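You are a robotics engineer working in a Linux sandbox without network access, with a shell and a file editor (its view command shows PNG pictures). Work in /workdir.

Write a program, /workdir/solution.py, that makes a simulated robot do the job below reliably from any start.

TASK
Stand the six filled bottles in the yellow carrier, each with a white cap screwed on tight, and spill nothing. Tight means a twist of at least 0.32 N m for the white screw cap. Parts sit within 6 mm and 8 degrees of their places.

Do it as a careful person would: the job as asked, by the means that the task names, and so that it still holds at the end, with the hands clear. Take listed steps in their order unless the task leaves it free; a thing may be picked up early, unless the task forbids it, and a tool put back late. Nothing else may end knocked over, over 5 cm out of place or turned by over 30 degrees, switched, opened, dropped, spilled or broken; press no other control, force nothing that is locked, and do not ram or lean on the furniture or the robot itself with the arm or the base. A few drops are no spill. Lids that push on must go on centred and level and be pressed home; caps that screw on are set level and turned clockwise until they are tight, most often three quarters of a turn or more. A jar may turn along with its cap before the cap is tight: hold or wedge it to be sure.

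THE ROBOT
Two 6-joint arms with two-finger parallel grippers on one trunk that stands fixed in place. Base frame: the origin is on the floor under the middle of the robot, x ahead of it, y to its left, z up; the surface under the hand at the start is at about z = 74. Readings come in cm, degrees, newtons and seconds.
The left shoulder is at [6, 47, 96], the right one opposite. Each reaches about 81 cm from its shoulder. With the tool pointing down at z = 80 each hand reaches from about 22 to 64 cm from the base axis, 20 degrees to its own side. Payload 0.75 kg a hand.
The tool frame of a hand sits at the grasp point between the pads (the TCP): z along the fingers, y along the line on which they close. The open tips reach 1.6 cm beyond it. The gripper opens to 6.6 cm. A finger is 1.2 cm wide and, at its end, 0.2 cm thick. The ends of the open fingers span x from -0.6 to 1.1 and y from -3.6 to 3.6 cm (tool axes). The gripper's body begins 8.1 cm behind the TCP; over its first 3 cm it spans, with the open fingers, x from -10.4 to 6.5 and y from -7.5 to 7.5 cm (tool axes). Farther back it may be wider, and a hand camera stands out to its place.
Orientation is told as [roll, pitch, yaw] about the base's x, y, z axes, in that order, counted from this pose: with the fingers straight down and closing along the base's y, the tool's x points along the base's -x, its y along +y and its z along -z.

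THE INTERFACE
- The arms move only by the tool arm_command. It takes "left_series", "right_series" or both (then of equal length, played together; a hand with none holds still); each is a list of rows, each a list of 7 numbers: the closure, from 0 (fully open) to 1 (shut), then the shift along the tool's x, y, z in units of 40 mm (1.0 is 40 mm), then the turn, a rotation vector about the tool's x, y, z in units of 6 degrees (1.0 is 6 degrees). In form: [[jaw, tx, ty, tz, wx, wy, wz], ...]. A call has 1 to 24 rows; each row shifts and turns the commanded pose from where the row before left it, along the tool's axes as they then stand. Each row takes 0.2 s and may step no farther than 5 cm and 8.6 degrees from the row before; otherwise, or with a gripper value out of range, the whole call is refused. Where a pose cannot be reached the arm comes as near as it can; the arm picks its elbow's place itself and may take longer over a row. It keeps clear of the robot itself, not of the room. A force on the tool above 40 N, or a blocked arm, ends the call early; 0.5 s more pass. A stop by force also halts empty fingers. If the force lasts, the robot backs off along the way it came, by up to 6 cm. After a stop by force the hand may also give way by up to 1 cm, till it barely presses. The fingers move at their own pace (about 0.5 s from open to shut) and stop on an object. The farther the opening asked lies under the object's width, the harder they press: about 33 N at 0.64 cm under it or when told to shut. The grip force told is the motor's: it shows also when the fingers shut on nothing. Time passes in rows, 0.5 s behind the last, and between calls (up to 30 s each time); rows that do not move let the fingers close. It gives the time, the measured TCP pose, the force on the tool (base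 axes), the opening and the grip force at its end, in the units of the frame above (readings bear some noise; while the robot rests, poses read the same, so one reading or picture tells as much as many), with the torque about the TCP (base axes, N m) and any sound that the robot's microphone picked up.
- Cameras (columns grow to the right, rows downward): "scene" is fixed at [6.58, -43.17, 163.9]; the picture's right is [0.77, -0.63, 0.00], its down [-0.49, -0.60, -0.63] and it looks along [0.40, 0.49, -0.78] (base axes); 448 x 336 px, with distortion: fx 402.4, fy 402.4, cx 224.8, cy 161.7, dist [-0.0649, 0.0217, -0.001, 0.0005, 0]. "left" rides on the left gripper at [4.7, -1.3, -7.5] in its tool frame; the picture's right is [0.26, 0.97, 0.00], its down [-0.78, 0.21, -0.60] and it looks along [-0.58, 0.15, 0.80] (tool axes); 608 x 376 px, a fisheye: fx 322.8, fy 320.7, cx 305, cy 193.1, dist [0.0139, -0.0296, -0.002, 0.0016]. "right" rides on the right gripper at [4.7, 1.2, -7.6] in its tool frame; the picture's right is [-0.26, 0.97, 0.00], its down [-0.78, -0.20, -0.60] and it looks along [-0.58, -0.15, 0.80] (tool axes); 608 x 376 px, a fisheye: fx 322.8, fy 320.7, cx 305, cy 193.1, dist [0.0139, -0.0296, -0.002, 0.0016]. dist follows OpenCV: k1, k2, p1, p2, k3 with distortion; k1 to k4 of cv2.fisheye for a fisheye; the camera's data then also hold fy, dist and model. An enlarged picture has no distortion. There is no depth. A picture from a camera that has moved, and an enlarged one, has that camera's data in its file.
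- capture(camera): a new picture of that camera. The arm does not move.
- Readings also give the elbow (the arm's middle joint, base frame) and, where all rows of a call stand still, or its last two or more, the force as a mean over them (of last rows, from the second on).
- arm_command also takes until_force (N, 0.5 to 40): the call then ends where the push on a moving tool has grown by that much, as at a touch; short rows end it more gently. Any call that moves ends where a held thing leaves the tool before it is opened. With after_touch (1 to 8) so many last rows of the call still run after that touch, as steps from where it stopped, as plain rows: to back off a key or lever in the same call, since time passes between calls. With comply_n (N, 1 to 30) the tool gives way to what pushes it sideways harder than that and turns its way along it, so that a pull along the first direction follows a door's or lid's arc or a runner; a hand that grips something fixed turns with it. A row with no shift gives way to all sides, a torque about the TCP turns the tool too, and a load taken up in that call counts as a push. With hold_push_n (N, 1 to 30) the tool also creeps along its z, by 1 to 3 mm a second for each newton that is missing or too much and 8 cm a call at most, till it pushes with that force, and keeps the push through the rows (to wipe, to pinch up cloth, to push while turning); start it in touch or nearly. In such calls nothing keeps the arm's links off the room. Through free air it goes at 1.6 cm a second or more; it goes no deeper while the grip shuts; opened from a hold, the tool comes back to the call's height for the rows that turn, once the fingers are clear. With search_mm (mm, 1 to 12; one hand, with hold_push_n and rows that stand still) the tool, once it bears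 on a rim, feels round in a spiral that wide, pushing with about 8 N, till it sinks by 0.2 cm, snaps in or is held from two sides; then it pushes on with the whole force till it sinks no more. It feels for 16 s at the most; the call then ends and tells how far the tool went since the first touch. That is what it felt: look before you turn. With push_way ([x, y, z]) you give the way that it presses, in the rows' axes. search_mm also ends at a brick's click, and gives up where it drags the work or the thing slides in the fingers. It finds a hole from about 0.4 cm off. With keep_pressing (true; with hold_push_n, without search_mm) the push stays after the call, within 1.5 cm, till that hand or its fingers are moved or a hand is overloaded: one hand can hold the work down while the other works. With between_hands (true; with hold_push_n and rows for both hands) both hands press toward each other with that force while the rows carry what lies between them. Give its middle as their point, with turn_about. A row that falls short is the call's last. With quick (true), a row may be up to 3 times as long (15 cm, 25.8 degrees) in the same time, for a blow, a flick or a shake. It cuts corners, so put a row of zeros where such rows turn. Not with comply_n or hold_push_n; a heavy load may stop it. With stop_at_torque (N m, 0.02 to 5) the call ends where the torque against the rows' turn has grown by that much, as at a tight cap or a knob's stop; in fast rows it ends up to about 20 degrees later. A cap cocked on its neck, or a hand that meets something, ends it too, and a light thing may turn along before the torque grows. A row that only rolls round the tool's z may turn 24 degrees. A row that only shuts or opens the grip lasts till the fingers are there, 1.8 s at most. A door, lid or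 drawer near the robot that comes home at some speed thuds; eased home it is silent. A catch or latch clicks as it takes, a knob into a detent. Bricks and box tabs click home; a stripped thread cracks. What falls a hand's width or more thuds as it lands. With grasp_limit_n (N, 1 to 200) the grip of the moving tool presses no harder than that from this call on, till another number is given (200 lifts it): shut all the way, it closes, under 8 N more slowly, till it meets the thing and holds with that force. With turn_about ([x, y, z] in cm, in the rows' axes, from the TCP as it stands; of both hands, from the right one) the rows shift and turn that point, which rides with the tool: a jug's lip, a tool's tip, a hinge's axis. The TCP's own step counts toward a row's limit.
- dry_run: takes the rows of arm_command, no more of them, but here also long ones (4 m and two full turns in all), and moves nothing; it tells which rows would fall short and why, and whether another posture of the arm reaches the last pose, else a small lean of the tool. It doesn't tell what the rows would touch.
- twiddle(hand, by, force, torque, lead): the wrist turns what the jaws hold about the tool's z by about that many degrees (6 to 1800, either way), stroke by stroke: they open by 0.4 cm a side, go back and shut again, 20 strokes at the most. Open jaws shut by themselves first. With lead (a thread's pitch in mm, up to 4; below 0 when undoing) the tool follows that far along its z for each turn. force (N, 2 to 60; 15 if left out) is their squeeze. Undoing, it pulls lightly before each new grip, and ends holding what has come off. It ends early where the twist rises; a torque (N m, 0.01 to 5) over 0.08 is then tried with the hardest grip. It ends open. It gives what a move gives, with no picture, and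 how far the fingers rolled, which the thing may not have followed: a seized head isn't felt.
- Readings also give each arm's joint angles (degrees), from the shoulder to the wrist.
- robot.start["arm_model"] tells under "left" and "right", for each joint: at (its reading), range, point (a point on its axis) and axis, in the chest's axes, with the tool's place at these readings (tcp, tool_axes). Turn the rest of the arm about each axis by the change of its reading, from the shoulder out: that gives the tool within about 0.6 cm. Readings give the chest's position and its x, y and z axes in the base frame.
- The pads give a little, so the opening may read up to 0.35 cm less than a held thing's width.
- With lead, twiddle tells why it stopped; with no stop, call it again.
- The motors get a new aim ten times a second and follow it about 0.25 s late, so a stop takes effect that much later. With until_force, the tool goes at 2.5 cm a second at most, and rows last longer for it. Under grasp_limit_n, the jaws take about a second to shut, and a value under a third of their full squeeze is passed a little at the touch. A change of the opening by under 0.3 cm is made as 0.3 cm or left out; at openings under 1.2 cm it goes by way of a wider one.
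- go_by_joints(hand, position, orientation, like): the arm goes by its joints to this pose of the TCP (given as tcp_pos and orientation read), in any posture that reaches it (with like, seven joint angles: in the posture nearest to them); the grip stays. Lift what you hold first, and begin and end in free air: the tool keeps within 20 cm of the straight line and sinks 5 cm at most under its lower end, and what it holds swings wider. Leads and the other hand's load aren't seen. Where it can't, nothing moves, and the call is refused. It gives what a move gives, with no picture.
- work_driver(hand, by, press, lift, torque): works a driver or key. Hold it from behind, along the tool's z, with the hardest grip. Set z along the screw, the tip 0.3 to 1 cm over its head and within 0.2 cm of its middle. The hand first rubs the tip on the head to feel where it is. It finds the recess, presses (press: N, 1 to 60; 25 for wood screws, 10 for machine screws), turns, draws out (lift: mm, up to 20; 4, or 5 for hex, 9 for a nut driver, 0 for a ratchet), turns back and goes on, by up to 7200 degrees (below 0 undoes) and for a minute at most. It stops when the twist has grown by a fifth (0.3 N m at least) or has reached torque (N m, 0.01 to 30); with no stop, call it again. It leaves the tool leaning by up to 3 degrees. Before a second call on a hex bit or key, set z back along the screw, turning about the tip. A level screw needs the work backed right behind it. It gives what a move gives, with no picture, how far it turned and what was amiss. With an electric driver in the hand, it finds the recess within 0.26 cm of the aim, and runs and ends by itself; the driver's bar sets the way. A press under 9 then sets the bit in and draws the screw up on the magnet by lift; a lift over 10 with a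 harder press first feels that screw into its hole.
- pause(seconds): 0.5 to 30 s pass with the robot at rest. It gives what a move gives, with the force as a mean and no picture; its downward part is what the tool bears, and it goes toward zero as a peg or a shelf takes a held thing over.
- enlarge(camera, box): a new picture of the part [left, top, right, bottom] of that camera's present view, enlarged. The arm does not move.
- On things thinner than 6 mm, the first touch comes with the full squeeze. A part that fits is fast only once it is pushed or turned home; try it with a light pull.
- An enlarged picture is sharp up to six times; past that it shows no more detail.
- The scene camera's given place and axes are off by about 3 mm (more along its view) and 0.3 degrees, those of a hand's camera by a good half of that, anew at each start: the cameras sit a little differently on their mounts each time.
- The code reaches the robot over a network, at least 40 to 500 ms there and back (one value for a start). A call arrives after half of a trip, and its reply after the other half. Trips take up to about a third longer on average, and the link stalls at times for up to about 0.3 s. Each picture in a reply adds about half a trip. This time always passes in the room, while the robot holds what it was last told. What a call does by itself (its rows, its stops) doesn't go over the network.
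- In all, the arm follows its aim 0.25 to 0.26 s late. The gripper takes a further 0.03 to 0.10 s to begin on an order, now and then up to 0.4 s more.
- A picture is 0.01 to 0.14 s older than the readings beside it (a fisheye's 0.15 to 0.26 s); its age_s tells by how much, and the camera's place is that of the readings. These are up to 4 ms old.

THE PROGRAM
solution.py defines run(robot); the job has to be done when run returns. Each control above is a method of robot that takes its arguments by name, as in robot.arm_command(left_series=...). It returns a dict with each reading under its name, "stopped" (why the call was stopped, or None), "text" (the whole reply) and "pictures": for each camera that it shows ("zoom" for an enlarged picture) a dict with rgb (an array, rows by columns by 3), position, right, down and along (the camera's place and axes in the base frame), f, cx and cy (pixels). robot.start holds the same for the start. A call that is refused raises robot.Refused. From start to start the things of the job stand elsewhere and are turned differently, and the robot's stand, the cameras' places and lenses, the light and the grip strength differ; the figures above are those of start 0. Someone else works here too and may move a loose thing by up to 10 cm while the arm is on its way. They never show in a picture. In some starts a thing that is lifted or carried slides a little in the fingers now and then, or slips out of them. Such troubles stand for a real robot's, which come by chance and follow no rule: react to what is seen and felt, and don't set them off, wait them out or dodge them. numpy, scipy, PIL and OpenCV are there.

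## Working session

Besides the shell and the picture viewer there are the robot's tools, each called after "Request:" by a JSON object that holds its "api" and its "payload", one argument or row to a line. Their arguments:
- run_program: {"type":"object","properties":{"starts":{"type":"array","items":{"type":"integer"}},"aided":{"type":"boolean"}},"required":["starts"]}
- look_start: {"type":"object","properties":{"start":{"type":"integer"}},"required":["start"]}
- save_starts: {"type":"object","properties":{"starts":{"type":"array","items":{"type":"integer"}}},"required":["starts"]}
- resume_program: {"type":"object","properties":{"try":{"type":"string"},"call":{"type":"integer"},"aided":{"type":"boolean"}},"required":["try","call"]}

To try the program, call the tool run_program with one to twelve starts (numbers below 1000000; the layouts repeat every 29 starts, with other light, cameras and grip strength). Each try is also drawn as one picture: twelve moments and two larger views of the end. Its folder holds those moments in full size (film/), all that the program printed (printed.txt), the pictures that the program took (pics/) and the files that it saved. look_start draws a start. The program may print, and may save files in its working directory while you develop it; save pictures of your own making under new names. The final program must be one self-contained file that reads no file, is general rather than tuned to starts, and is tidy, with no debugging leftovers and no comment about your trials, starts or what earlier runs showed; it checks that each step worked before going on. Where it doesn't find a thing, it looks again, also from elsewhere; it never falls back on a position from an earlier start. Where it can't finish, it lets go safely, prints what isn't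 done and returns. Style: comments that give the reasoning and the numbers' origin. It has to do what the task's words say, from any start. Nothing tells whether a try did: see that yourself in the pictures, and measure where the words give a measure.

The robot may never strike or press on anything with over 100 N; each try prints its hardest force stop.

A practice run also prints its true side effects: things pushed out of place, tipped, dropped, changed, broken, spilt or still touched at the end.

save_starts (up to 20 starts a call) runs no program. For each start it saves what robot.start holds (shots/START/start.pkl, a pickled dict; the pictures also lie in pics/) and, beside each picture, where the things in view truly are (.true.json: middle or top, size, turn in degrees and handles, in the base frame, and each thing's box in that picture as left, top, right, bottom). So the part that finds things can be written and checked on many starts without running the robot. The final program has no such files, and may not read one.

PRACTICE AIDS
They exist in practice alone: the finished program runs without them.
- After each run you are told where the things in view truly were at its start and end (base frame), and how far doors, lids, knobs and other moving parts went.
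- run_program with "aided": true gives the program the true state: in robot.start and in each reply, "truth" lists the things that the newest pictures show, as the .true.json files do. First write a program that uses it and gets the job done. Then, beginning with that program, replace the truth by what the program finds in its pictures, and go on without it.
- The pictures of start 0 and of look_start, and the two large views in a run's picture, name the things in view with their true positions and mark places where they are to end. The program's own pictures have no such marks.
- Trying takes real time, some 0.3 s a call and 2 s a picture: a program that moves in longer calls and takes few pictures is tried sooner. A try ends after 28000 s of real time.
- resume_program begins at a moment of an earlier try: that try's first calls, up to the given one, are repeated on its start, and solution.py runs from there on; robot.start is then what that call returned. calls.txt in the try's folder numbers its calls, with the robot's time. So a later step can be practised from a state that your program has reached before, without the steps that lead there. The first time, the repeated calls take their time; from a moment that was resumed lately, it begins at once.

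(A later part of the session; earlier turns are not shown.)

```bash
cd /workdir; sed -n 291,560p dev/src/f_job.py
```

```text
                pose = find_hanging(view, pose)
                if cell is not None:
                    self.follow_carrier(view)
                    goal = self.world.cells()[cell]
            if not arm.holding:
                raise Trouble('the bottle has slipped out')
            mouth = (pose[:3] - position) @ axes
            axes = swing_for(self.world, arm, rotation(-pose[3:]) @ axes, mouth, goal, plan.lift)
            arm.settle(over(goal, plan.lift) - axes @ mouth, axes, 0.3, 0.5, mouth - BOTTLE_HEIGHT * axes[2])
            if length((placed(pose, -BOTTLE_HEIGHT * Z) - goal)[:2]) < 1.0 and length(pose[3:]) < 2.5:
                break
        return goal - axes @ mouth, axes

    def follow_carrier(self, view):
        carrier, support = find_carrier([view], self.world.carrier)
        if support < 0.2:
            raise Trouble('the carrier is not seen')
        shift, self.world.carrier = length((carrier - self.world.carrier)[:2]), carrier
        if shift > 2.5:
            raise Trouble('the carrier is not where it was')

    def lower(self, arm, position, axes):
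        """Lower the bottle in stages till the ground bears it. If it meets something sooner, such
        as the carrier's rim, lift it again. Tell whether it is down."""
        def above():
            return arm.pose()[0][2] - position[2]

        start = above()
        while above() > 5.5:
            height = above() - 3.5
            arm.line(position + height * Z, axes, 0.6)
            if above() > height + 1.3:
                break
        else:
            arm.line(position + 0.8 * Z, axes, 0.8)
            arm.settle(position + 0.8 * Z, axes, 0.25, 0.8)
            arm.line(position - LOAD_SAG * Z, axes, 0.4)
            if not arm.holding:
                raise Trouble('the bottle has slipped out')
            if above() < 0.9:       # a cap under its foot would keep it 1.35 cm up
                return True
        arm.line(position + (start + LOAD_SAG) * Z, axes, 0.8)
        return False

    # ---- capping

    def hold(self, grip):
        """Take the bottle by its waist without shifting it, and give the place of its mouth."""
        arm, axes = grip.arm, grip.axes
        pose = self.locate(arm, grip.thing)
        view = self.approach(arm, waist_grip(pose[:3], axes), axes, FULL_GAP)
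        pose, support = fit([view], self.shapes(grip.thing)[:1], pose, [0.15, 0.15, 0.1, 0, 0, 0], CLOSING_IN)
        if support[0] < 0.15:
            raise Trouble('the bottle is not where it was')
        position = waist_grip(pose[:3], axes)
        arm.settle(position - STAND_OFF * axes[:, 2], axes, 0.25, 0.4)
        arm.line(position, axes, 1.0)
        arm.settle(position, axes, 0.15, 0.3)
        arm.shut(BOTTLE_SQUEEZE)
        if not 4.3 < arm.gap < 5.6:
            raise Trouble('the bottle is not in the fingers')
        return np.r_[pose[:2], grip.thing[2]]

    def set_cap(self, arm, mouth, axes):
        """Press the held cap onto the neck. Tell whether it went on."""
        # The cap clears the neck by about 0.1 cm. Feeling round shakes the bottle, so it comes last.
        for feeling in ({}, {}, {'search_mm': 3}, {'search_mm': 4}):
            # From here the camera sees the mouth just past the held cap.
            beside = mouth - axes @ [2.0, 0, 6.0]
            self.travel(arm, arm.solve(beside, axes))
            arm.settle(beside, axes, 0.25, 0.4)
            if not arm.holding:
                raise Trouble('the cap has slipped out')
            view = self.look(arm, whole=True)
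            position, now = arm.pose()
            bore, support = fit([view], [BORE], upright(mouth), [0.5, 0.5, 0, 0, 0, 0], CLOSING_IN)
            expected = upright(position + 0.48 * now[:, 2])     # as cap_grip leaves its top
            cap, cap_support = fit([view], [WHOLE_CAP], expected, [0.15, 0.15, 0.05, 0, 0, 0], (12, 8, 5, 3, 2.5))
            if min(support[0], cap_support[0]) < 0.25 or length(cap - expected) > 0.45:
                return False
            mouth, top = bore[:3], (cap[:3] - position) @ now
            level = mouth + CAP_HEIGHT * Z - axes @ top         # the TCP with the cap's rim at the mouth
            arm.line(level + 1.5 * Z, axes, 1.0)
            arm.line(level + 0.6 * Z, axes, 0.5)
            arm.settle(level + 0.6 * Z, axes, 0.09, 0.25, top)
            arm.line(level - 0.2 * Z, axes, 0.3)
            arm.rest(8, hold_push_n=5, **feeling)
            if level[2] - arm.pose()[0][2] > 0.4:               # it sinks 0.75 cm before it meets the thread
                return True
            arm.line(level + 3 * Z, axes, 1.0)
        return False

    def regrip_cap(self, arm, mouth, axes):
        """Take hold of a cap that already sits on the neck."""
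        top = mouth + (CAP_RISE + 0.1) * Z
        view = self.approach(arm, top, axes, CAP_GAP)
        pose, support = fit([view], [SCREWED_CAP], upright(mouth), [0.2, 0.2, 0.1, 0, 0, 0], CLOSING_IN)
        position = np.r_[pose[:2] if support[0] > 0.4 else mouth[:2], top[2] + 0.4]
        arm.line(position, axes, 1.0)
        arm.settle(position, axes, 0.12, 0.15)
        arm.shut(CAP_SQUEEZE)
        if abs(arm.gap - ON_CAP) > 0.3:
            self.let_go(arm, CAP_GAP)
            raise Trouble('the cap is not on the neck')

    def roll(self, arm, degrees, step, **options):
        """Roll the tool clockwise (seen from above); give how far it went and whether it was stopped."""
        before, rows = arm.joints[5], int(abs(degrees) / step) + 1
        stopped = arm.send(np.tile([0, 0, 0, 0, 0, degrees / rows / 6], (rows, 1)), **options)
        return arm.sign * (arm.joints[5] - before), stopped

    def stroke_left(self, arm, least):
        """How far the wrist can still roll on; if that is under least, it takes a new hold first."""
        if ROLL_LIMIT - arm.sign * arm.joints[5] < least:
            position = arm.pose()[0]
            arm.open(CAP_GAP)
            self.roll(arm, -240, 22)
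            arm.settle(position, tool_axes(bearing(-arm.pose()[1][:, 0])), 0.12, 0.15)
            arm.shut(CAP_SQUEEZE)
            if abs(arm.gap - ON_CAP) > 0.3:
                raise Trouble('the cap is not in the fingers')
        return ROLL_LIMIT - arm.sign * arm.joints[5]

    def tighten(self, arm):
        """Turn on in steps of 3 degrees, and give the greatest twist felt.

        Friction makes the turning hand read too much and the holding one too little: the mean is used.
        """
        self.stroke_left(arm, 50)
        twists = [0]
        while len(twists) <= 16 and max(twists) < AMPLE_TWIST:
            arm.send([[0, 0, 0, 0, 0, 0.5], [0] * 6, [0] * 6])
            twists.append((arm.reading('torque')[2] - self.other(arm).reading('torque')[2]) / 2)
        return max(twists)

    def screw(self, arm, turned):
        """Turn the cap in strokes till it seats, and tighten it. Tell whether it took the thread.

        The thread is about 350 degrees long, of which turned are done. A cap that binds much sooner is cocked.
        """
        while turned < 900:
            # A stop takes effect 0.25 s late, so the turn slows where the seat may come.
            stroke, step = (240 - turned, 12) if turned < 220 else (140, 6)
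            went, stopped = self.roll(arm, min(stroke, self.stroke_left(arm, 50)), step,
                                      hold_push_n=5, stop_at_torque=0.15)
            turned += went
            if stopped:
                twist = self.tighten(arm)
                if twist > 0.2 and turned < 200:
                    return False
                if twist > ENOUGH_TWIST:
                    return True
                if twist > 0.2:
                    raise Trouble('the cap slips before it is tight')
                turned += 48
        return False

    def unscrew(self, arm):
        self.link.call('twiddle', hand=arm.name, by=-540, force=30, lead=-3)
        arm.shut(CAP_SQUEEZE)
        position, axes = arm.pose()
        arm.line(position + 3 * Z, axes, 0.5)

    def fasten(self, arm, mouth, fresh):
        """Screw on the cap in the fingers or, if not fresh, the one on the neck. Tell whether it is tight."""
        # Rolled this far back, the wrist has over 300 degrees left for the first stroke.
        axes = tool_axes(bearing(mouth - arm.shoulder) + 150)
        if not fresh:
            self.regrip_cap(arm, mouth, axes)
        elif not self.set_cap(arm, mouth, axes):
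            return False
        try:
            tight = self.screw(arm, 0 if fresh else 220)
        except Trouble:
            self.let_go(arm, CAP_GAP)
            raise
        if tight:
            self.let_go(arm, CAP_GAP)
        else:
            self.unscrew(arm)
        return tight

    def cap_bottle(self, plan):
        capper, holder, bottle = plan.capper, plan.hold.arm, plan.hold.thing
        if plan.pick:
            self.take_cap(plan.pick)
            self.park(capper, -150 * capper.sign)
        self.tight = False
        try:
            mouth = self.hold(plan.hold)
            self.tight = self.fasten(capper, mouth, fresh=bool(plan.pick))
        finally:
            self.park(capper)
            if holder.jaw:
                self.let_go(holder, FULL_GAP)
            self.park(holder)
        if not self.tight:
            self.put_cap(plan_cap_return(self.world, capper))
            raise Trouble('the cap does not go on straight')
        self.world, self.capped = self.world.moved(bottle, mouth), [mouth]

    # ---- the whole

    def stow(self):
        """Stand the tightly capped bottle in the carrier, if there is a way from where it stands."""
        bottle = min(self.world.loose, key=lambda mouth: gap_to(self.capped[:1], mouth))
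        for margin in MARGINS:
            plan = plan_stowing(self.world, self.arms, bottle, margin)
            if plan:
                self.carry(plan)
                self.tight = False
                return True
        return False

    def step(self):
        """Do the next thing that the table calls for."""
        for arm in self.arms:
            if arm.holding:
                return self.put_cap(plan_cap_return(self.world, arm))
        if self.capped and self.tight and self.stow():
            return
        capped = bool(self.capped)
        bottles = [bottle for bottle in self.world.loose if self.is_capped(bottle) == capped]
        for margin in MARGINS:
            for carry, capping in plan_rounds(self.world, self.arms, bottles, capped, margin):
                if carry:
                    self.carry(carry)
                if not (capped and self.tight):
                    self.cap_bottle(capping)
                self.stow()
                return
            grips = plan_cap_move(self.world, self.arms, bottles, capped, margin)
            if grips:
                self.take_cap(grips[0])
                return self.put_cap(grips[1])
        raise Trouble('no way to go on is found')

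    def work(self):
        """Work till the carrier is seen to be full, or till ten steps in a row have stowed nothing."""
        in_doubt, stowed, found, idle = True, 0, 0, 0
        while idle < 10:
            idle += 1
            try:
                if not self.world:
                    self.calibrate()
                elif in_doubt or len(self.world.filled) == 6:
                    self.survey()
                    if len(self.world.bottles) < found:
                        self.survey()
                    # A bottle that has fallen over would be in the way unseen.
                    if len(self.world.filled) == 6 or len(self.world.bottles) < found:
                        return
                in_doubt, found = False, min(len(self.world.bottles), 6)
                self.step()
                if len(self.world.filled) > stowed:
                    stowed, idle = len(self.world.filled), 0
            except Trouble as trouble:
                print('Looking again:', trouble)
                in_doubt = True


def run(robot):
    job = Job(robot)
    job.work()
    left = 6 - len(job.world.filled) if job.world else 6
    print(f'Not done: {left} of the bottles are not capped and in the carrier.' if left else 'Done.')
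```

```bash
cd /workdir; cat dev/sh.sh; grep -n -E "TROUBLE|STOCK" runs/020_start54/log.txt | cut -c1-420; bash dev/sh.sh 020_start54 322 335 330
```

```text
#!/bin/bash
# sh.sh run from to : compact log
awk -v a=$2 -v b=$3 '{n=substr($2,2)+0; if(n>=a&&n<=b)print}' /workdir/runs/$1/log.txt | sed -E 's/\.follow\.send//; s/_run_module_as_main.//; s/ .{2}stops so far: [0-9]+.{2}$//; s/  +/ /g; s/\[ /[/g; s/ 0\. 0\. 0\. \]/]/g; s/; the commanded pose is now the measured one//; s/ [0-9]+s$//' | cut -c1-${4:-230}
61: 156.2 #76   STOCK True [54.35 -4.09 75.    0.    0.   -0.26] bottles [[48.8, 13.9, 98.4], [58.6, 25.6, 98.4], [49.2, -24.1, 98.4], [59.2, -21.6, 98.4], [59.4, 13.4, 98.4], [56.2, -31.1, 98.4]] capped 0 filled [] caps [[41.0, -0.6, 76.4], [35.0, -4.9, 76.4], [35.8, -26.4, 76.4], [34.7, 6.5, 76.4], [43.5, -31.1, 76.4], [40.0, 12.6, 76.4]]
373: 593.0 #331  TROUBLE carry the right arm was stopped: stopped in row 1 (right hand): the held thing left the tool; the commanded pose is now the measured one
374: 593.0 #331  TROUBLE step the right arm was stopped: stopped in row 1 (right hand): the held thing left the tool; the commanded pose is now the measured one
397: 628.0 #357  STOCK True [54.16 -3.81 75.    0.    0.    0.06] bottles [[58.6, 25.6, 98.4], [59.4, 13.4, 98.4], [56.2, -31.1, 98.4], [59.2, -21.9, 98.4]] capped 0 filled [4, 5] caps [[35.8, -26.4, 76.4], [43.5, -31.0, 76.4], [40.0, 12.6, 76.4], [35.0, -4.9, 76.4]]
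436: 678.8 #385  TROUBLE take_cap the cap is not where it should be
437: 678.8 #385  TROUBLE cap_bottle the cap is not where it should be
438: 678.8 #385  TROUBLE step the cap is not where it should be
461: 715.4 #411  STOCK True [54.15 -3.82 75.    0.    0.    0.08] bottles [[41.3, -19.2, 98.4], [59.3, 13.4, 98.4], [56.2, -31.1, 98.4], [58.6, 25.6, 98.4]] capped 0 filled [4, 5] caps [[35.8, -26.4, 76.4], [41.4, 2.6, 76.4], [43.4, -31.1, 76.4], [39.9, 12.6, 76.4]]
921:1334.7 #785  TROUBLE cap_bottle the left arm was stopped: stopped in row 22 (left hand): the held thing left the tool; the commanded pose is now the measured one
922:1334.7 #785  TROUBLE step the left arm was stopped: stopped in row 22 (left hand): the held thing left the tool; the commanded pose is now the measured one
945:1369.8 #811  STOCK False [54.19 -3.83 75.    0.    0.    0.09] bottles [[41.3, 11.3, 98.4]] capped 0 filled [1, 2, 3, 4, 5] caps []
987:1494.3 #864  STOCK False [54.19 -3.83 75.    0.    0.    0.09] bottles [[41.3, 11.3, 98.4]] capped 0 filled [1, 2, 3, 4, 5] caps []
989:1494.3 #864  TROUBLE step no way to go on is found
1011:1533.0 #889  STOCK False [54.19 -3.83 75.    0.    0.    0.13] bottles [[41.3, 11.3, 98.4]] capped 0 filled [1, 2, 3, 4, 5] caps []
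1052:1655.7 #941  STOCK False [54.2  -3.83 75.    0.    0.    0.13] bottles [[41.3, 11.3, 98.4]] capped 0 filled [1, 2, 3, 4, 5] caps []
1054:1655.7 #941  TROUBLE step no way to go on is found
1076:1694.6 #966  STOCK False [54.18 -3.84 75.    0.    0.    0.16] bottles [[41.3, 11.3, 98.4]] capped 0 filled [1, 2, 3, 4, 5] caps []
1118:1818.7 #1019 STOCK False [54.19 -3.83 75.    0.    0.    0.09] bottles [[41.3, 11.3, 98.4]] capped 0 filled [1, 2, 3, 4, 5] caps []
1120:1818.7 #1019 TROUBLE step no way to go on is found
1142:1858.0 #1044 STOCK False [54.18 -3.82 75.    0.    0.    0.11] bottles [[41.3, 11.3, 98.4]] capped 0 filled [1, 2, 3, 4, 5] caps []
1184:1982.5 #1097 STOCK False [54.19 -3.83 75.    0.    0.    0.11] bottles [[41.3, 11.3, 98.4]] capped 0 filled [1, 2, 3, 4, 5] caps []
1186:1982.5 #1097 TROUBLE step no way to go on is found
1208:2021.5 #1122 STOCK False [54.18 -3.83 75.    0.    0.    0.14] bottles [[41.3, 11.3, 98.4]] capped 0 filled [1, 2, 3, 4, 5] caps []
1250:2146.2 #1175 STOCK False [54.19 -3.83 75.    0.    0.    0.11] bottles [[41.3, 11.3, 98.4]] capped 0 filled [1, 2, 3, 4, 5] caps []
1252:2146.2 #1175 TROUBLE step no way to go on is found
1274:2185.6 #1200 STOCK False [54.18 -3.82 75.    0.    0.    0.15] bottles [[41.3, 11.3, 98.4]] capped 0 filled [1, 2, 3, 4, 5] caps []
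1316:2310.2 #1253 STOCK False [54.19 -3.82 75.    0.    0.    0.12] bottles [[41.3, 11.3, 98.4]] capped 0 filled [1, 2, 3, 4, 5] caps []
1318:2310.2 #1253 TROUBLE step no way to go on is found
1340:2348.6 #1278 STOCK False [54.18 -3.83 75.    0.    0.    0.14] bottles [[41.3, 11.3, 98.4]] capped 0 filled [1, 2, 3, 4, 5] caps []
1382:2472.3 #1331 STOCK False [54.19 -3.82 75.    0.    0.    0.12] bottles [[41.3, 11.3, 98.4]] capped 0 filled [1, 2, 3, 4, 5] caps []
1384:2472.3 #1331 TROUBLE step no way to go on is found
1406:2511.1 #1356 STOCK False [54.18 -3.83 75.    0.    0.    0.16] bottles [[41.3, 11.3, 98.4]] capped 0 filled [1, 2, 3, 4, 5] caps []
1448:2635.2 #1409 STOCK False [54.19 -3.83 75.    0.    0.    0.14] bottles [[41.3, 11.3, 98.4]] capped 0 filled [1, 2, 3, 4, 5] caps []
1450:2635.2 #1409 TROUBLE step no way to go on is found
 580.0 #322 open.rest.send r 1 p [54.02 -21.59 104.88] z [0.79 -0.04 -0.62] q [39.3 12.4 90.8 -48.7 43.4 72.8] F [-0.5 -0.5 0.4] Tz 0.01 -0.01 gap 4.99 0.0
 581.2 #323 glide r 3 p [54.14 -21.36 102.18] z [0.76 -0.06 -0.64] q [39.4 14.9 91.4 -49. 43.1 73.1] F [-0.6 0.3 -0.1] Tz -0.03 0.01 gap 4.99 0.0
 582.3 #325 LOOK 46 carry.sight.approach right
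 582.3 #325 CHECK [0.91 0.89] [0.22 0.33]
 582.3 #325 FIT _step2.carry.sight BOTTLE [59.18 -21.56 98.4] moved [-0.06 0.07 -0.] sup [0.64] bottle [59.27 -21.61 86.7 ] top 98.4 tilt 0 yaw -90.0
 584.4 #326 line r 6 p [58.65 -21.46 98.13] z [0.76 -0.06 -0.64] q [35.8 23.9 85.7 -50.4 38.6 73.4] F [-2.4 -1.6 0.8] Tz -0.07 0.01 gap 4.99 0.1
 586.4 #327 shut.rest.send r 2 {'grasp_limit_n': 19} p [58.87 -21.49 98.2 ] z [0.76 -0.06 -0.64] q [35.6 24.2 85.1 -50.3 38.7 72.9] F [-2. -0.8 -0.1] Tz -0.04 0.02 gap 2.5 16.1
 588.0 #328 line r 5 p [58.49 -21.67 99.79] z [0.74 -0.07 -0.67] q [35.6 23. 82.7 -45. 42.4 67.1] F [1.4 0.3 -7.4] Tz 0.04 0.01 gap 2.5 16.4
 589.6 #329 line r 1 p [58.89 -21.57 102.24] z [0.78 -0.05 -0.62] q [35.5 21.1 82.8 -47.4 40.7 68.4] F [2.4 1.9 0.2] Tz 0.05 0.02 gap 0.0 18.5 ['stopped in row 1 (right hand): the held thing left the tool']
 590.8 #330 open.rest.send r 1 p [58.92 -21.6 102.29] z [0.79 -0.05 -0.62] q [35.5 21.2 82.7 -47.6 40.8 68.7] F [-0.3 0.2 1.1] Tz 0.02 -0.01 gap 5.02 0.2
 593.0 #331 line r 8 p [54.34 -20.97 105.31] z [0.78 -0.05 -0.62] q [39.7 13.7 87.8 -47.1 45.4 69. ] F [3.2 2.9 0.2] Tz 0.07 0.01 gap 5.02 0.0
 593.0 #331 TROUBLE carry the right arm was stopped: stopped in row 1 (right hand): the held thing left the tool
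 593.0 #331 TROUBLE step the right arm was stopped: stopped in row 1 (right hand): the held thing left the tool
 593.0 #331 >> survey
 596.0 #332 glide r 12 p [29.73 -40.73 122.27] z [0.32 0.07 -0.94] q [15.4 -26.3 85.1 -0.5 100.6 15. ] F [0.3 0.8 -0.9] Tz -0.01 0.0 gap 5.02 0.1
 597.0 #333 open.rest.send r 1 p [29.68 -40.76 122.33] z [0.32 0.08 -0.94] q [15.3 -26.5 85.2 -0.4 100.5 14.9] F [1. 0.5 -1. ] Tz 0.01 0.03 gap 6.59 0.1
 598.0 #334 open.rest.send l 1 p [30.35 41.54 122.35] z [0.35 -0.05 -0.94] q [13. -26. 84.9 0.3 100.3 14. ] F [-0.4 0. -0.4] Tz 0.0 -0.04 gap 6.59 0.0
 600.3 #335 glide r 8 p [34.62 -40.14 118.41] z [0.06 0.06 -1. ] q [11.7 -10.8 77.9 3.1 107.6 -40.7] F [-2.1 -0.1 -2.1] Tz 0.01 0.0 gap 6.59 0.0
```

```bash
cd /workdir; bash dev/sh.sh 020_start54 772 790 330; python dev/stats.py 020
```

```text
1314.3 #772 TRUTH carried bottle [41.32 11.27 86.7 ] top 98.4 tilt 0 yaw -43.0 | ew cap [50.88 3.43 98.5 ] top 99.2 tilt 0 yaw -138.0
1314.3 #772 >> cap_bottle
1314.3 #772 >> take_cap [35.4 25.3 76.4]
1316.7 #773 glide l 8 p [35.96 24.84 104.77] z [0.43 -0.32 -0.84] q [35.2 -17.3 116.5 2.7 47.8 12.9] F [0.1 -1.5 1.1] Tz -0.03 0.0 gap 4.99 0.0
1318.0 #774 open.rest.send l 1 p [35.94 24.82 104.68] z [0.43 -0.32 -0.84] q [35.2 -17.2 116.5 3. 47.9 12.7] F [0.5 0.7 0.9] Tz 0.01 -0.02 gap 4.61 0.0
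1319.1 #776 LOOK 100 cap_bottle.take_cap.approach left
1319.1 #776 CHECK [0.59] [0.56]
1319.1 #776 GONE? [0.57]
1321.8 #777 glide l 10 p [35.74 25.37 82.93] z [0.01 -0. -1. ] q [35. 16.6 115.4 2. 47.5 13.4] F [-2.4 0.4 1.4] Tz -0.03 -0.01 gap 4.61 0.0
1323.0 #779 LOOK 101 cap_bottle.take_cap.approach left
1323.0 #779 CHECK [] []
1323.0 #779 FIT take_cap.sight_cap.fit_cap CAP [35.37 25.28 76.35] moved [0.02 -0. 0.] sup [0.9] ew cap [35.38 25.3 75.7 ] top 76.3 tilt 0 yaw -84.0
1324.5 #780 line l 4 p [35.36 25.22 78.4 ] z [-0. 0. -1.] q [35.5 22.7 117. 2.1 40. 13.6] F [0.7 0.1 0.9] Tz -0.07 -0.01 gap 4.61 0.1
1325.5 #781 line l 2 p [35.38 25.21 76.91] z [-0. 0. -1.] q [35.5 25.1 117. 2.3 37.8 13.2] F [1.5 0.1 1.7] Tz 0.0 -0.03 gap 4.61 0.1
1326.7 #782 shut.rest.send l 2 {'grasp_limit_n': 200} p [35.4 25.2 76.89] z [-0. -0. -1.] q [35.3 25.1 117.1 2.6 37.6 12.8] F [-1. 0.4 6.8] Tz -0.02 -0.01 gap 3.04 33.2
1327.7 #783 line l 2 p [35.47 25.27 77.88] z [0. -0. -1.] q [35.3 23.5 117.1 2.3 39. 13.1] F [1.9 -1.9 -1.5] Tz -0.01 0.01 gap 3.04 33.1
1329.5 #784 line l 6 p [34.99 25.28 83.83] z [0. 0. -1.] q [35.9 14.8 116. 2. 49. 14.3] F [-0.3 -0.2 -1.1] Tz 0.05 -0.01 gap 3.04 32.9
1334.7 #785 glide l 24 p [33.71 36.68 118.19] z [0.38 -0.11 -0.92] q [20.7 -23.5 92.7 0.2 87.1 114.7] F [-0.7 0.6 -0.9] Tz 0.0 -0.03 gap 0.0 26.0 ['heard: thud', 'stopped in row 22 (left hand): the held thing left the tool']
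1334.7 #785 TROUBLE cap_bottle the left arm was stopped: stopped in row 22 (left hand): the held thing left the tool
1334.7 #785 TROUBLE step the left arm was stopped: stopped in row 22 (left hand): the held thing left the tool
1334.7 #785 >> survey
1335.7 #786 open.rest.send r 1 p [30.01 -40.77 122.09] z [0.32 0.08 -0.94] q [14.8 -26.2 85.6 -0.1 99.7 15.2] F [0.5 0.4 -0.7] Tz 0.03 -0.01 gap 6.59 0.1 ['heard: thud, thud']
1338.9 #787 glide l 13 p [30.86 40.39 121.53] z [0.33 -0.06 -0.94] q [15.4 -24.8 85.6 -0. 99.5 15. ] F [-0.1 -0.7 -1.4] Tz -0.03 -0.03 gap 0.0 26.1
1340.1 #788 open.rest.send l 1 p [30.8 40.51 121.53] z [0.33 -0.06 -0.94] q [15.1 -24.8 85.5 0.1 99.8 14.7] F [0.2 -0.1 -1.3] Tz -0.03 0.0 gap 6.59 0.1
1342.5 #789 glide r 9 p [34.81 -40.11 118.54] z [0.06 0.06 -1. ] q [11.6 -10.5 77.3 3.2 107.7 -41. ] F [-1.9 -0.7 -1.4] Tz -0.01 -0.01 gap 6.59 0.1
twist 57 [0.44 0.44 0.48 0.58 0.62]
lower 103 [-0.46 -0.2   0.06  0.39 10.18]
tilt 8 13#300:3; 27#241:3; 27#715:3; 34#88:3; 34#184:9; 44#313:3; 44#324:3; 54#182:4
far 25 13#164 q30,58 dz-2.5; 26#182 q33,53 dz-3.7; 27#152 q28,60 dz-3.1; 27#248 q25,68 dz-3.1; 27#723 q29,56 dz-3.7; 28#174 q27,65 dz-2.9; 28#321 q25,62 dz-3.1; 28#586 q25,62 dz-3.1; 31#168 q33,54 dz-3.1; 31#445 q26,75 dz-1.8; 31#530 q25,61 dz-2.9; 32#188 q28,63 dz-3.5; 34#190 q41,33 dz-4.5; 34#575 q47,45 dz-1.4; 34#709 q30,70 dz-1.6; 37#162 q27,60 dz-3.2; 37#290 q25,61 dz-3.7; 44#226 q28,59 dz-3.4; 44#318 q25,62 dz-3.9; 44#330 q25,63 dz-2.5; 44#560 q24,64 dz-2.8; 54#189 q31,54 dz-3.8; 54#312 q31,56 dz-3.0; 54#604 q25,62 dz-3.7; 54#766 q28,74 dz-1.2
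```

```bash
cd /workdir; grep -H "left the tool'" runs/0*/log.txt | sed -E 's/\.follow\.send//; s/  +/ /g; s/; the commanded pose is now the measured one//' | cut -c1-260; echo; grep -H -E "left the tool" runs/0*/log.txt | grep -v TROUBLE | sed -E 's/\.follow\.send//; s/  +/ /g; s/; the commanded pose is now the measured one//' | cut -c1-300; echo; grep -c "thud" runs/0*/log.txt | grep -v ":0"
```

```text
runs/012_start10/log.txt: 370.9 #186 line l 4 p [35.66 -3.47 82.72] z [ 0. -0. -1.] q [59.8 58.3 39.4 0.2 80.4 -1.9] F [-0.3 0.4 0.8] Tz 0.01 -0.01 gap 0.0 25.8 ['stopped in row 1 (left hand): the held thing left the tool'] 1s
runs/018_start10/log.txt:1680.0 #833 glide l 24 p [ 44.27 32.44 113.25] z [ 0.13 -0.67 -0.73] q [ 2.2 -0.6 87.2 41.8 82. 99.3] F [ 0.5 -0.3 -0.6] Tz 0.04 0.0 gap 0.0 22.9 ['heard: thud', 'stops so far: 1, the hardest at 40 N', 'stopped in row 8 (left hand): the held thing left the tool'] 3s
runs/019_start23/log.txt: 747.2 #403 line r 5 p [ 48.45 -35.01 101.69] z [ 0.75 -0.19 -0.64] q [ 29.8 -3.4 116.9 -57.8 43.6 82.6] F [ 0. -0.4 -1.7] Tz 0.07 -0.03 gap 0.94 0.1 ['stopped in row 5 (right hand): the held thing left the tool'] 5s
runs/020_start28/log.txt: 644.4 #339 deliver l 11 p [ 50.48 17.87 102.29] z [ 0.79 -0.06 -0.61] q [ 44.4 11.5 97.6 -54.7 40.5 76.7] F [ 0.3 0.6 -0.3] Tz -0.03 -0.02 gap 0.0 18.9 ['stopped in row 5 (left hand): the held thing left the tool'] 4s
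runs/020_start28/log.txt:1094.6 #602 line r 5 p [ 54.15 -16.72 101.39] z [ 0.76 0.02 -0.65] q [ 42.3 19.1 86.5 -45.4 42.2 64.9] F [ 0.7 1.3 -0.8] Tz 0.0 0.01 gap 0.39 0.1 ['stopped in row 5 (right hand): the held thing left the tool'] 5s
runs/020_start54/log.txt: 589.6 #329 line r 1 p [ 58.89 -21.57 102.24] z [ 0.78 -0.05 -0.62] q [ 35.5 21.1 82.8 -47.4 40.7 68.4] F [2.4 1.9 0.2] Tz 0.05 0.02 gap 0.0 18.5 ['stopped in row 1 (right hand): the held thing left the tool'] 65s
runs/020_start54/log.txt:1334.7 #785 glide l 24 p [ 33.71 36.68 118.19] z [ 0.38 -0.11 -0.92] q [ 20.7 -23.5 92.7 0.2 87.1 114.7] F [-0.7 0.6 -0.9] Tz 0.0 -0.03 gap 0.0 26.0 ['heard: thud', 'stopped in row 22 (left hand): the held thing left the tool'] 6s

runs/018_start10/log.txt:2
runs/018_start4/log.txt:2
runs/018_start7/log.txt:1
runs/020_start54/log.txt:2
```

```bash
cd /workdir; bash dev/sh.sh 020_start28 205 217 260; echo; bash dev/sh.sh 020_start32 312 319 260; grep STOCK runs/020_start32/log.txt | cut -c1-330; echo;  bash dev/sh.sh 020_start37 658 665 260; grep STOCK runs/020_start37/log.txt | cut -c1-330; grep STOCK runs/020_start28/log.txt | cut -c1-330
```

```text
 418.5 #206 LOOK 33 cap_bottle.take_cap.approach right
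 418.5 #206 CHECK [1. 1.] [0.33 0.37]
 421.5 #207 glide r 10 p [31.32 5.32 83. ] z [0. 0. -1.] q [64.4 56.6 42.1 0.7 80.4 -1. ] F [0.7 -0.4 0.8] Tz -0.03 0.01 gap 4.58 0.0
 422.7 #209 LOOK 34 cap_bottle.take_cap.approach right
 422.7 #209 CHECK [] []
 422.7 #209 FIT take_cap.sight_cap.fit_cap CAP [31.19 5.51 76.35] moved [-0.01 0.02 0.] sup [0.91] ew cap [31.22 5.51 75.7 ] top 76.3 tilt 0 yaw -62.0
 424.5 #210 line r 4 p [31.2 5.23 78.07] z [-0.01 -0.01 -1. ] q [64.4 61. 43. 0.9 76.2 -1. ] F [-2.6 -4.1 0.4] Tz 0.0 0.01 gap 4.58 0.0
 425.6 #211 line r 2 p [31.3 5.87 77.28] z [0.01 0.01 -1. ] q [64.6 61.5 43.5 0.9 73.2 -0.8] F [0.5 0.1 1.1] Tz 0.01 0.01 gap 4.58 0.0
 426.5 #212 line r 1 p [31.16 5.49 76.69] z [0. -0. -1.] q [64.6 61.9 44. 0.5 73.4 -0.9] F [0.2 -1.4 0.3] Tz -0.03 0.0 gap 4.58 0.1
 427.4 #213 line r 1 p [31.18 5.54 76.88] z [-0.01 -0. -1. ] q [64.5 62.1 43.3 1.1 74.1 -1.3] F [-1.1 -2.3 -1. ] Tz -0.02 -0.03 gap 4.58 0.1
 428.6 #214 shut.rest.send r 2 {'grasp_limit_n': 200} p [31.22 5.52 76.63] z [-0. 0. -1.] q [64.4 62. 43.8 1.1 73.4 -1.3] F [3.3 5.2 -0.7] Tz 0.03 -0.01 gap 0.0 25.5
 429.7 #215 open.rest.send r 1 p [31.23 5.52 76.66] z [-0. 0. -1.] q [64.4 62. 43.8 1.1 73.4 -1.3] F [1.2 2.5 -0.9] Tz 0.0 0.01 gap 4.65 0.1
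 432.0 #216 line r 8 p [31.12 5.28 82.1 ] z [-0.01 -0.01 -1. ] q [64.4 57.6 41.9 1. 80.3 -1.2] F [1. 0.7 -2.3] Tz -0.01 0.0 gap 4.65 0.1
 432.0 #216 TROUBLE take_cap the cap is not in the fingers
 432.0 #216 TROUBLE cap_bottle the cap is not in the fingers
 432.0 #216 TROUBLE step the cap is not in the fingers
 432.0 #216 >> survey
 437.5 #217 glide r 24 p [29.58 -40.92 123.17] z [0.35 0.08 -0.93] q [15.2 -26.3 83.6 0. 101.2 15.3] F [2.1 0. 1.6] Tz -0.02 0.0 gap 4.65 0.1

 580.6 #312 TRUTH carried bottle [44.01 17.95 86.7 ] top 98.4 tilt 0 yaw -23.0 | ew cap [54.54 1.01 98.5 ] top 99.2 tilt 0 yaw -47.0
 580.6 #312 >> cap_bottle
 580.6 #312 >> take_cap [33.4 10.4 76.4]
 583.9 #313 glide l 11 p [34.12 9.94 105.17] z [0.27 -0.37 -0.89] q [52.6 3. 92.4 0.2 60.6 -0.8] F [0.4 0.5 1. ] Tz 0.04 -0.03 gap 4.99 0.1
 585.2 #314 open.rest.send l 1 p [34.15 9.89 105.14] z [0.27 -0.37 -0.89] q [52.6 3.1 92.4 0.2 60.4 -0.8] F [-0.4 0.6 0. ] Tz 0.02 0.0 gap 4.6 0.0
 586.4 #316 LOOK 42 cap_bottle.take_cap.approach left
 586.4 #316 CHECK [1. 0.88 0.78 0.8 ] [0.56 0.93 0.33 0.52]
 586.4 #316 GONE? [0.64]
 589.6 #317 glide l 11 p [33.46 10.33 82.94] z [0. -0. -1.] q [53.2 30.5 91.8 -0.6 60.5 0.3] F [-0.9 1.3 0.3] Tz 0.04 -0.02 gap 4.6 0.0
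 590.7 #319 LOOK 43 cap_bottle.take_cap.approach left
 590.7 #319 CHECK [1.] [0.26]
 590.7 #319 FIT take_cap.sight_cap.fit_cap CAP [33.35 10.42 76.35] moved [0. 0. 0. 0. 0. 0.] sup [0.] ew cap [31.91 17.51 75.7 ] top 76.3 tilt 0 yaw 57.0
 590.7 #319 TROUBLE take_cap the cap is not where it should be
 590.7 #319 TROUBLE cap_bottle the cap is not where it should be
 590.7 #319 TROUBLE step the cap is not where it should be
 590.7 #319 >> survey
 155.5 #72   STOCK True [50.54  0.73 75.    0.    0.   -0.25] bottles [[52.5, 18.4, 98.4], [33.5, 1.0, 98.4], [55.9, 28.8, 98.4], [55.4, -16.8, 98.4], [45.4, -19.3, 98.4], [52.3, -26.3, 98.4]] capped 0 filled [] caps [[34.9, -12.1, 76.4], [31.0, 26.6, 76.4], [31.2, -23.6, 76.4], [30.1, -18.0, 76.4], [33.4, 10.4, 76.4], [31.9, 17
 625.8 #342  STOCK True [50.57  0.76 75.    0.    0.   -0.25] bottles [[52.4, -26.3, 98.4], [44.0, 17.9, 98.4], [55.9, 28.8, 98.4], [55.4, -16.8, 98.4]] capped 0 filled [3, 4] caps [[31.2, -23.6, 76.4], [31.9, 17.5, 76.4], [31.0, 26.6, 76.4], [33.1, 1.2, 76.4]]
1410.3 #807  STOCK True [50.58  0.76 75.    0.    0.   -0.38] bottles [] capped 0 filled [0, 1, 2, 3, 4, 5] caps []

1157.0 #658 TRUTH carried bottle [46.68 8.72 87.2 ] top 98.9 tilt 0 yaw -86.0 | ew cap [46.68 8.72 98.5 ] top 99.2 tilt 0 yaw -64.0
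1157.0 #658 >> step
1157.0 #658 >> take_cap [39.3 -3.4 76.4]
1163.1 #659 glide r 17 p [36. -3.04 105.05] z [0.69 0.42 -0.6 ] q [65. 8.4 97. -48.7 39.2 87.3] F [-0.6 0. 0.9] Tz -0.03 -0.05 gap 6.6 0.0
1164.6 #660 open.rest.send r 1 p [35.95 -3. 104.88] z [0.68 0.42 -0.6 ] q [65. 8.5 97.2 -48.6 38.9 87.2] F [-0.8 0. 0. ] Tz 0.06 -0.02 gap 4.62 0.0
1165.7 #662 LOOK 73 _step2.take_cap.approach right
1165.7 #662 CHECK [0.89] [0.78]
1168.8 #663 glide r 11 p [35.41 -4.58 82.23] z [0.56 0.12 -0.82] q [65.1 32.6 98.4 -50.1 39.4 88.6] F [0.6 0.1 0.7] Tz -0.08 -0.03 gap 4.62 0.0
1170.0 #665 LOOK 74 _step2.take_cap.approach right
1170.0 #665 CHECK [] []
1170.0 #665 FIT take_cap.sight_cap.fit_cap CAP [39.44 -2.94 76.35] moved [0.17 0.45 0.] sup [0.1] ew cap [35.02 4.8 75.7 ] top 76.3 tilt 0 yaw -175.0
1170.0 #665 TROUBLE take_cap the cap is not where it should be
1170.0 #665 TROUBLE step the cap is not where it should be
1170.0 #665 >> survey
 153.9 #72   STOCK True [50.06  1.46 75.    0.    0.    0.61] bottles [[54.8, 19.0, 98.4], [43.4, 17.9, 98.4], [44.3, -21.1, 98.4], [55.2, -16.0, 98.4], [55.5, -24.3, 98.4], [56.4, 39.2, 97.4]] capped 0 filled [] caps [[39.3, -3.4, 76.4], [30.7, -3.1, 76.4], [34.0, -18.9, 76.4], [38.0, 26.8, 76.4], [35.4, 18.4, 76.4], [45.0, 26.
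1206.4 #689  STOCK True [50.13  1.46 75.    0.    0.    0.51] bottles [[55.5, -24.4, 98.4]] capped 0 filled [1, 2, 3, 4, 5] caps [[35.0, 4.8, 76.4]]
1468.6 #853  STOCK True [50.13  1.46 75.    0.    0.    0.53] bottles [] capped 0 filled [0, 1, 2, 3, 4, 5] caps []
 157.8 #73   STOCK True [49.89  0.7  75.    0.    0.   -0.35] bottles [[36.4, -1.8, 98.4], [54.7, -16.9, 98.4], [54.9, 18.2, 98.4], [58.1, 27.2, 98.4], [51.7, -26.3, 98.4], [43.4, -23.8, 98.4]] capped 0 filled [] caps [[32.7, 23.1, 76.4], [35.7, -8.8, 76.4], [31.2, 5.5, 76.4], [39.6, 25.6, 76.4], [34.3, -14.0, 76.4], [32.2, -25.
 469.3 #240  STOCK True [49.94  0.7  75.    0.    0.   -0.35] bottles [[39.1, -20.5, 98.4], [51.7, -26.4, 98.4], [58.1, 27.2, 98.4], [54.8, -16.9, 98.4], [54.9, 18.2, 98.4]] capped 0 filled [4] caps [[39.6, 25.6, 76.4], [32.7, 23.1, 76.4], [34.3, -14.0, 76.4], [35.7, -8.8, 76.4], [37.3, 2.8, 76.4]]
 681.7 #364  STOCK True [49.94  0.73 75.    0.    0.   -0.24] bottles [[51.7, -26.3, 98.4], [54.5, 18.2, 98.4], [58.1, 27.2, 98.4], [54.7, -16.8, 98.4]] capped 0 filled [3, 4] caps [[34.3, -14.0, 76.4], [39.6, 25.6, 76.4], [32.7, 23.1, 76.4], [35.7, -8.8, 76.4]]
1132.0 #627  STOCK True [49.95  0.72 75.    0.    0.   -0.31] bottles [[58.1, 27.2, 98.4], [54.4, -17.5, 98.4]] capped 0 filled [1, 3, 4, 5] caps [[39.6, 25.6, 76.4], [34.3, -14.0, 76.4]]
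1560.2 #872  STOCK True [49.98  0.75 75.    0.    0.   -0.29] bottles [] capped 0 filled [0, 1, 2, 3, 4, 5] caps []
```

```bash
cd /workdir; bash dev/sh.sh 018_start10 826 836 250; grep STOCK runs/018_start10/log.txt | cut -c1-330 | tail -4; cat dev/lg.py | head -60; ls runs/020_start54 runs/020_start54/film; cat runs/020_start54/printed.txt | tail -20; cat dev/mk.sh dev/build.sh
```

```text
1663.3 #826 glide l 18 p [30.53 24.09 110.95] z [0.61 -0.57 -0.56] q [43.2 -36.6 129.9 0.6 28.7 -126.1] F [1.7 -1.1 1.3] Tz -0.01 -0.02 gap 2.85 30.2 ['stops so far: 1, the hardest at 40 N']
1664.5 #828 LOOK 143 survey.circle.look_from left
1670.6 #829 glide l 24 p [41.17 26.4 108.41] z [0.34 -0.56 -0.75] q [18.4 -11.4 107.6 32. 52.9 13.8] F [-2.9 0.7 -1.3] Tz 0.07 -0.02 gap 2.85 30.2 ['stops so far: 1, the hardest at 40 N']
1675.6 #830 glide l 21 p [51.21 33.24 109.99] z [0.22 -0.82 -0.53] q [-3.5 9.9 88. 59.3 74.5 133.8] F [-2.7 0. -0.7] Tz 0.06 0.02 gap 2.85 29.9 ['stops so far: 1, the hardest at 40 N']
1677.1 #832 LOOK 144 survey.circle.look_from left
1680.0 #833 glide l 24 p [44.27 32.44 113.25] z [0.13 -0.67 -0.73] q [2.2 -0.6 87.2 41.8 82. 99.3] F [0.5 -0.3 -0.6] Tz 0.04 0.0 gap 0.0 22.9 ['heard: thud', 'stops so far: 1, the hardest at 40 N', 'stopped in row 8 (left hand): the held thing left t
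1680.0 #833 TROUBLE survey the left arm was stopped: stopped in row 8 (left hand): the held thing left the tool
1680.0 #833 >> survey
1681.0 #834 open.rest.send r 1 p [29.94 -40.59 122.44] z [0.37 0.08 -0.93] q [15.6 -27. 85.9 -0.4 99.4 15.5] F [0.8 -0.8 0.5] Tz 0.01 0.02 gap 6.59 0.0 ['stops so far: 1, the hardest at 40 N']
1682.2 #835 glide r 2 p [31.23 -40.35 121.22] z [0.32 0.07 -0.95] q [14.8 -23.9 85.5 0.2 99.8 15. ] F [-0.6 -1. -2.4] Tz 0.01 0.05 gap 6.59 0.1 ['stops so far: 1, the hardest at 40 N']
1683.6 #836 open.rest.send l 1 p [44.25 32.45 113.23] z [0.13 -0.66 -0.74] q [2.3 -0.6 87.2 41.6 82. 99.3] F [-0.4 0.3 -1. ] Tz 0.06 -0.02 gap 6.59 0.0 ['stops so far: 1, the hardest at 40 N']
2069.2 #1032 STOCK False [54.68 -8.68 75.    0.    0.    0.2 ] bottles [[59.5, 8.9, 98.4], [59.5, -35.1, 98.4]] capped 0 filled [2, 3, 4, 5] caps []
2202.3 #1084 STOCK False [54.67 -8.68 75.    0.    0.    0.29] bottles [[59.5, 8.9, 98.4], [59.6, -35.1, 98.4]] capped 0 filled [2, 3, 4, 5] caps [[58.2, 4.1, 75.4]]
2253.0 #1111 STOCK False [54.68 -8.68 75.    0.    0.    0.2 ] bottles [[59.5, 8.9, 98.4], [59.5, -35.1, 98.4]] capped 0 filled [2, 3, 4, 5] caps []
2388.4 #1164 STOCK False [54.67 -8.69 75.    0.    0.    0.25] bottles [[59.5, -35.1, 98.4], [59.5, 8.9, 98.4]] capped 0 filled [2, 3, 4, 5] caps []
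"""load a run's log.pkl -> arms, views"""
import sys,pickle,time,glob; sys.path.insert(0,'dev')
from prog import *
import prog
np.set_printoptions(precision=2,suppress=True,linewidth=200)
class RB: pass
class Run:
    def __init__(s,d):
        s.d=d if '/' in d else 'runs/'+d
        L=pickle.load(open(s.d+'/log.pkl','rb')); s.L=L; s.pics=L['pics']
        s.link=Link.__new__(Link); s.link.readings={}
        s.arms={}; import os; s.files=sorted([f for f in glob.glob(s.d+'/pics/*t.png') if not os.path.basename(f).startswith('000_')],key=lambda f:int(os.path.basename(f).split('_')[0]))
        for h in ('right','left'):
            a=Arm.__new__(Arm); a.link,a.name=s.link,h; a.sign=1 if h=='right' else -1
            a.eye,a.eye_axes,a.shoulder=L['eye'][h]; a.calibration=L['cal'][h].copy(); a.jaw=0; a.came_from=np.zeros(6)
            s.arms[h]=a
    def view(s,i,hide=True):
        p=s.pics[i]; s.link.readings.update(p['readings']); pic=dict(p['pic'])
        pic['rgb']=cv2.imread(s.files[i])[:,:,::-1].copy()
        a=s.arms[p['arm']]; a.jaw=1 if p.get('holding') else 0; v=View(a,pic); hide and not p.get('whole') and v.hide_hands(s.arms["left" if p["arm"]=="right" else "right"]); v.rec=p; v.index=i
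        return v
    def gauge(s,p):
        c,t=s.L['gauge']; return np.r_[c[:2]+turn(2,c[5])[:2,:2]@(np.array(p[:2])-t[:2]),p[2]]
    def truth(s,i,name,near):
        T=[t for t in s.pics[i]['truth'] if t['name']==name]
        t=min(T,key=lambda t:length(s.gauge(t['centre'])-near)); return s.gauge(t['centre']),t
def draw(v,items,k=1,box=None,mask=True):
    im=v.picture['rgb'][:,:,::-1].copy()
    if mask: im[(v.hidden>0)]=im[(v.hidden>0)]//2+np.array([0,0,60],np.uint8)
    im=cv2.resize(im,None,fx=k,fy=k,interpolation=cv2.INTER_CUBIC)
    for it in items:
        sh,pose=it[:2]; col=it[2] if len(it)>2 else (0,0,255)
        for u in outline_in(v,sh,pose)[1]: cv2.circle(im,tuple(int(a) for a in (u*k+(k-1)/2).round()),0 if k<2 else 1,col,-1)
        if len(it)<3:
            e=Edges(v,sh,pose,2.5)
            for u,m in zip(e.pixels,e.misses()):
                if abs(m)<1: cv2.circle(im,tuple(int(a) for a in (u*k+(k-1)/2).round()),1,(0,255,0),-1)
    if box: im=im[box[1]*k:box[3]*k,box[0]*k:box[2]*k]
    return im
def mont(ims,n,f='dev/a.png'):
    ims=list(ims)
    while len(ims)%n: ims.append(ims[0]*0)
    cv2.imwrite(f,np.vstack([np.hstack(ims[i:i+n]) for i in range(0,len(ims),n)]))
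runs/020_start54:
calls.txt
film
film.png
log.pkl
log.txt
pics
printed.txt
solution.py

runs/020_start54/film:
00_0s.png
01_77s.png
02_242s.png
03_416s.png
04_670s.png
05_840s.png
06_1093s.png
07_1314s.png
08_1625s.png
09_1900s.png
10_2339s.png
11_2635s.png
Looking again: the right arm was stopped: stopped in row 1 (right hand): the held thing left the tool; the commanded pose is now the measured one
Looking again: the cap is not where it should be
Looking again: the left arm was stopped: stopped in row 22 (left hand): the held thing left the tool; the commanded pose is now the measured one
Looking again: no way to go on is found
Looking again: no way to go on is found
Looking again: no way to go on is found
Looking again: no way to go on is found
Looking again: no way to go on is found
Looking again: no way to go on is found
Looking again: no way to go on is found
Looking again: no way to go on is found
Not done: 1 of the bottles are not capped and in the carrier.
filled 5 real 3752
#!/bin/bash
# usage: mk.sh "python lines to append"
cd /workdir; bash dev/build.sh; cat dev/prog.py dev/z_dev.py > solution.py; echo "$1" >> solution.py; python -m pyflakes solution.py 2>/dev/null | head; python -c "import ast;ast.parse(open('solution.py').read())"
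#!/bin/bash
cd /workdir; cat dev/src/[a-y]_*.py > dev/prog.py
```

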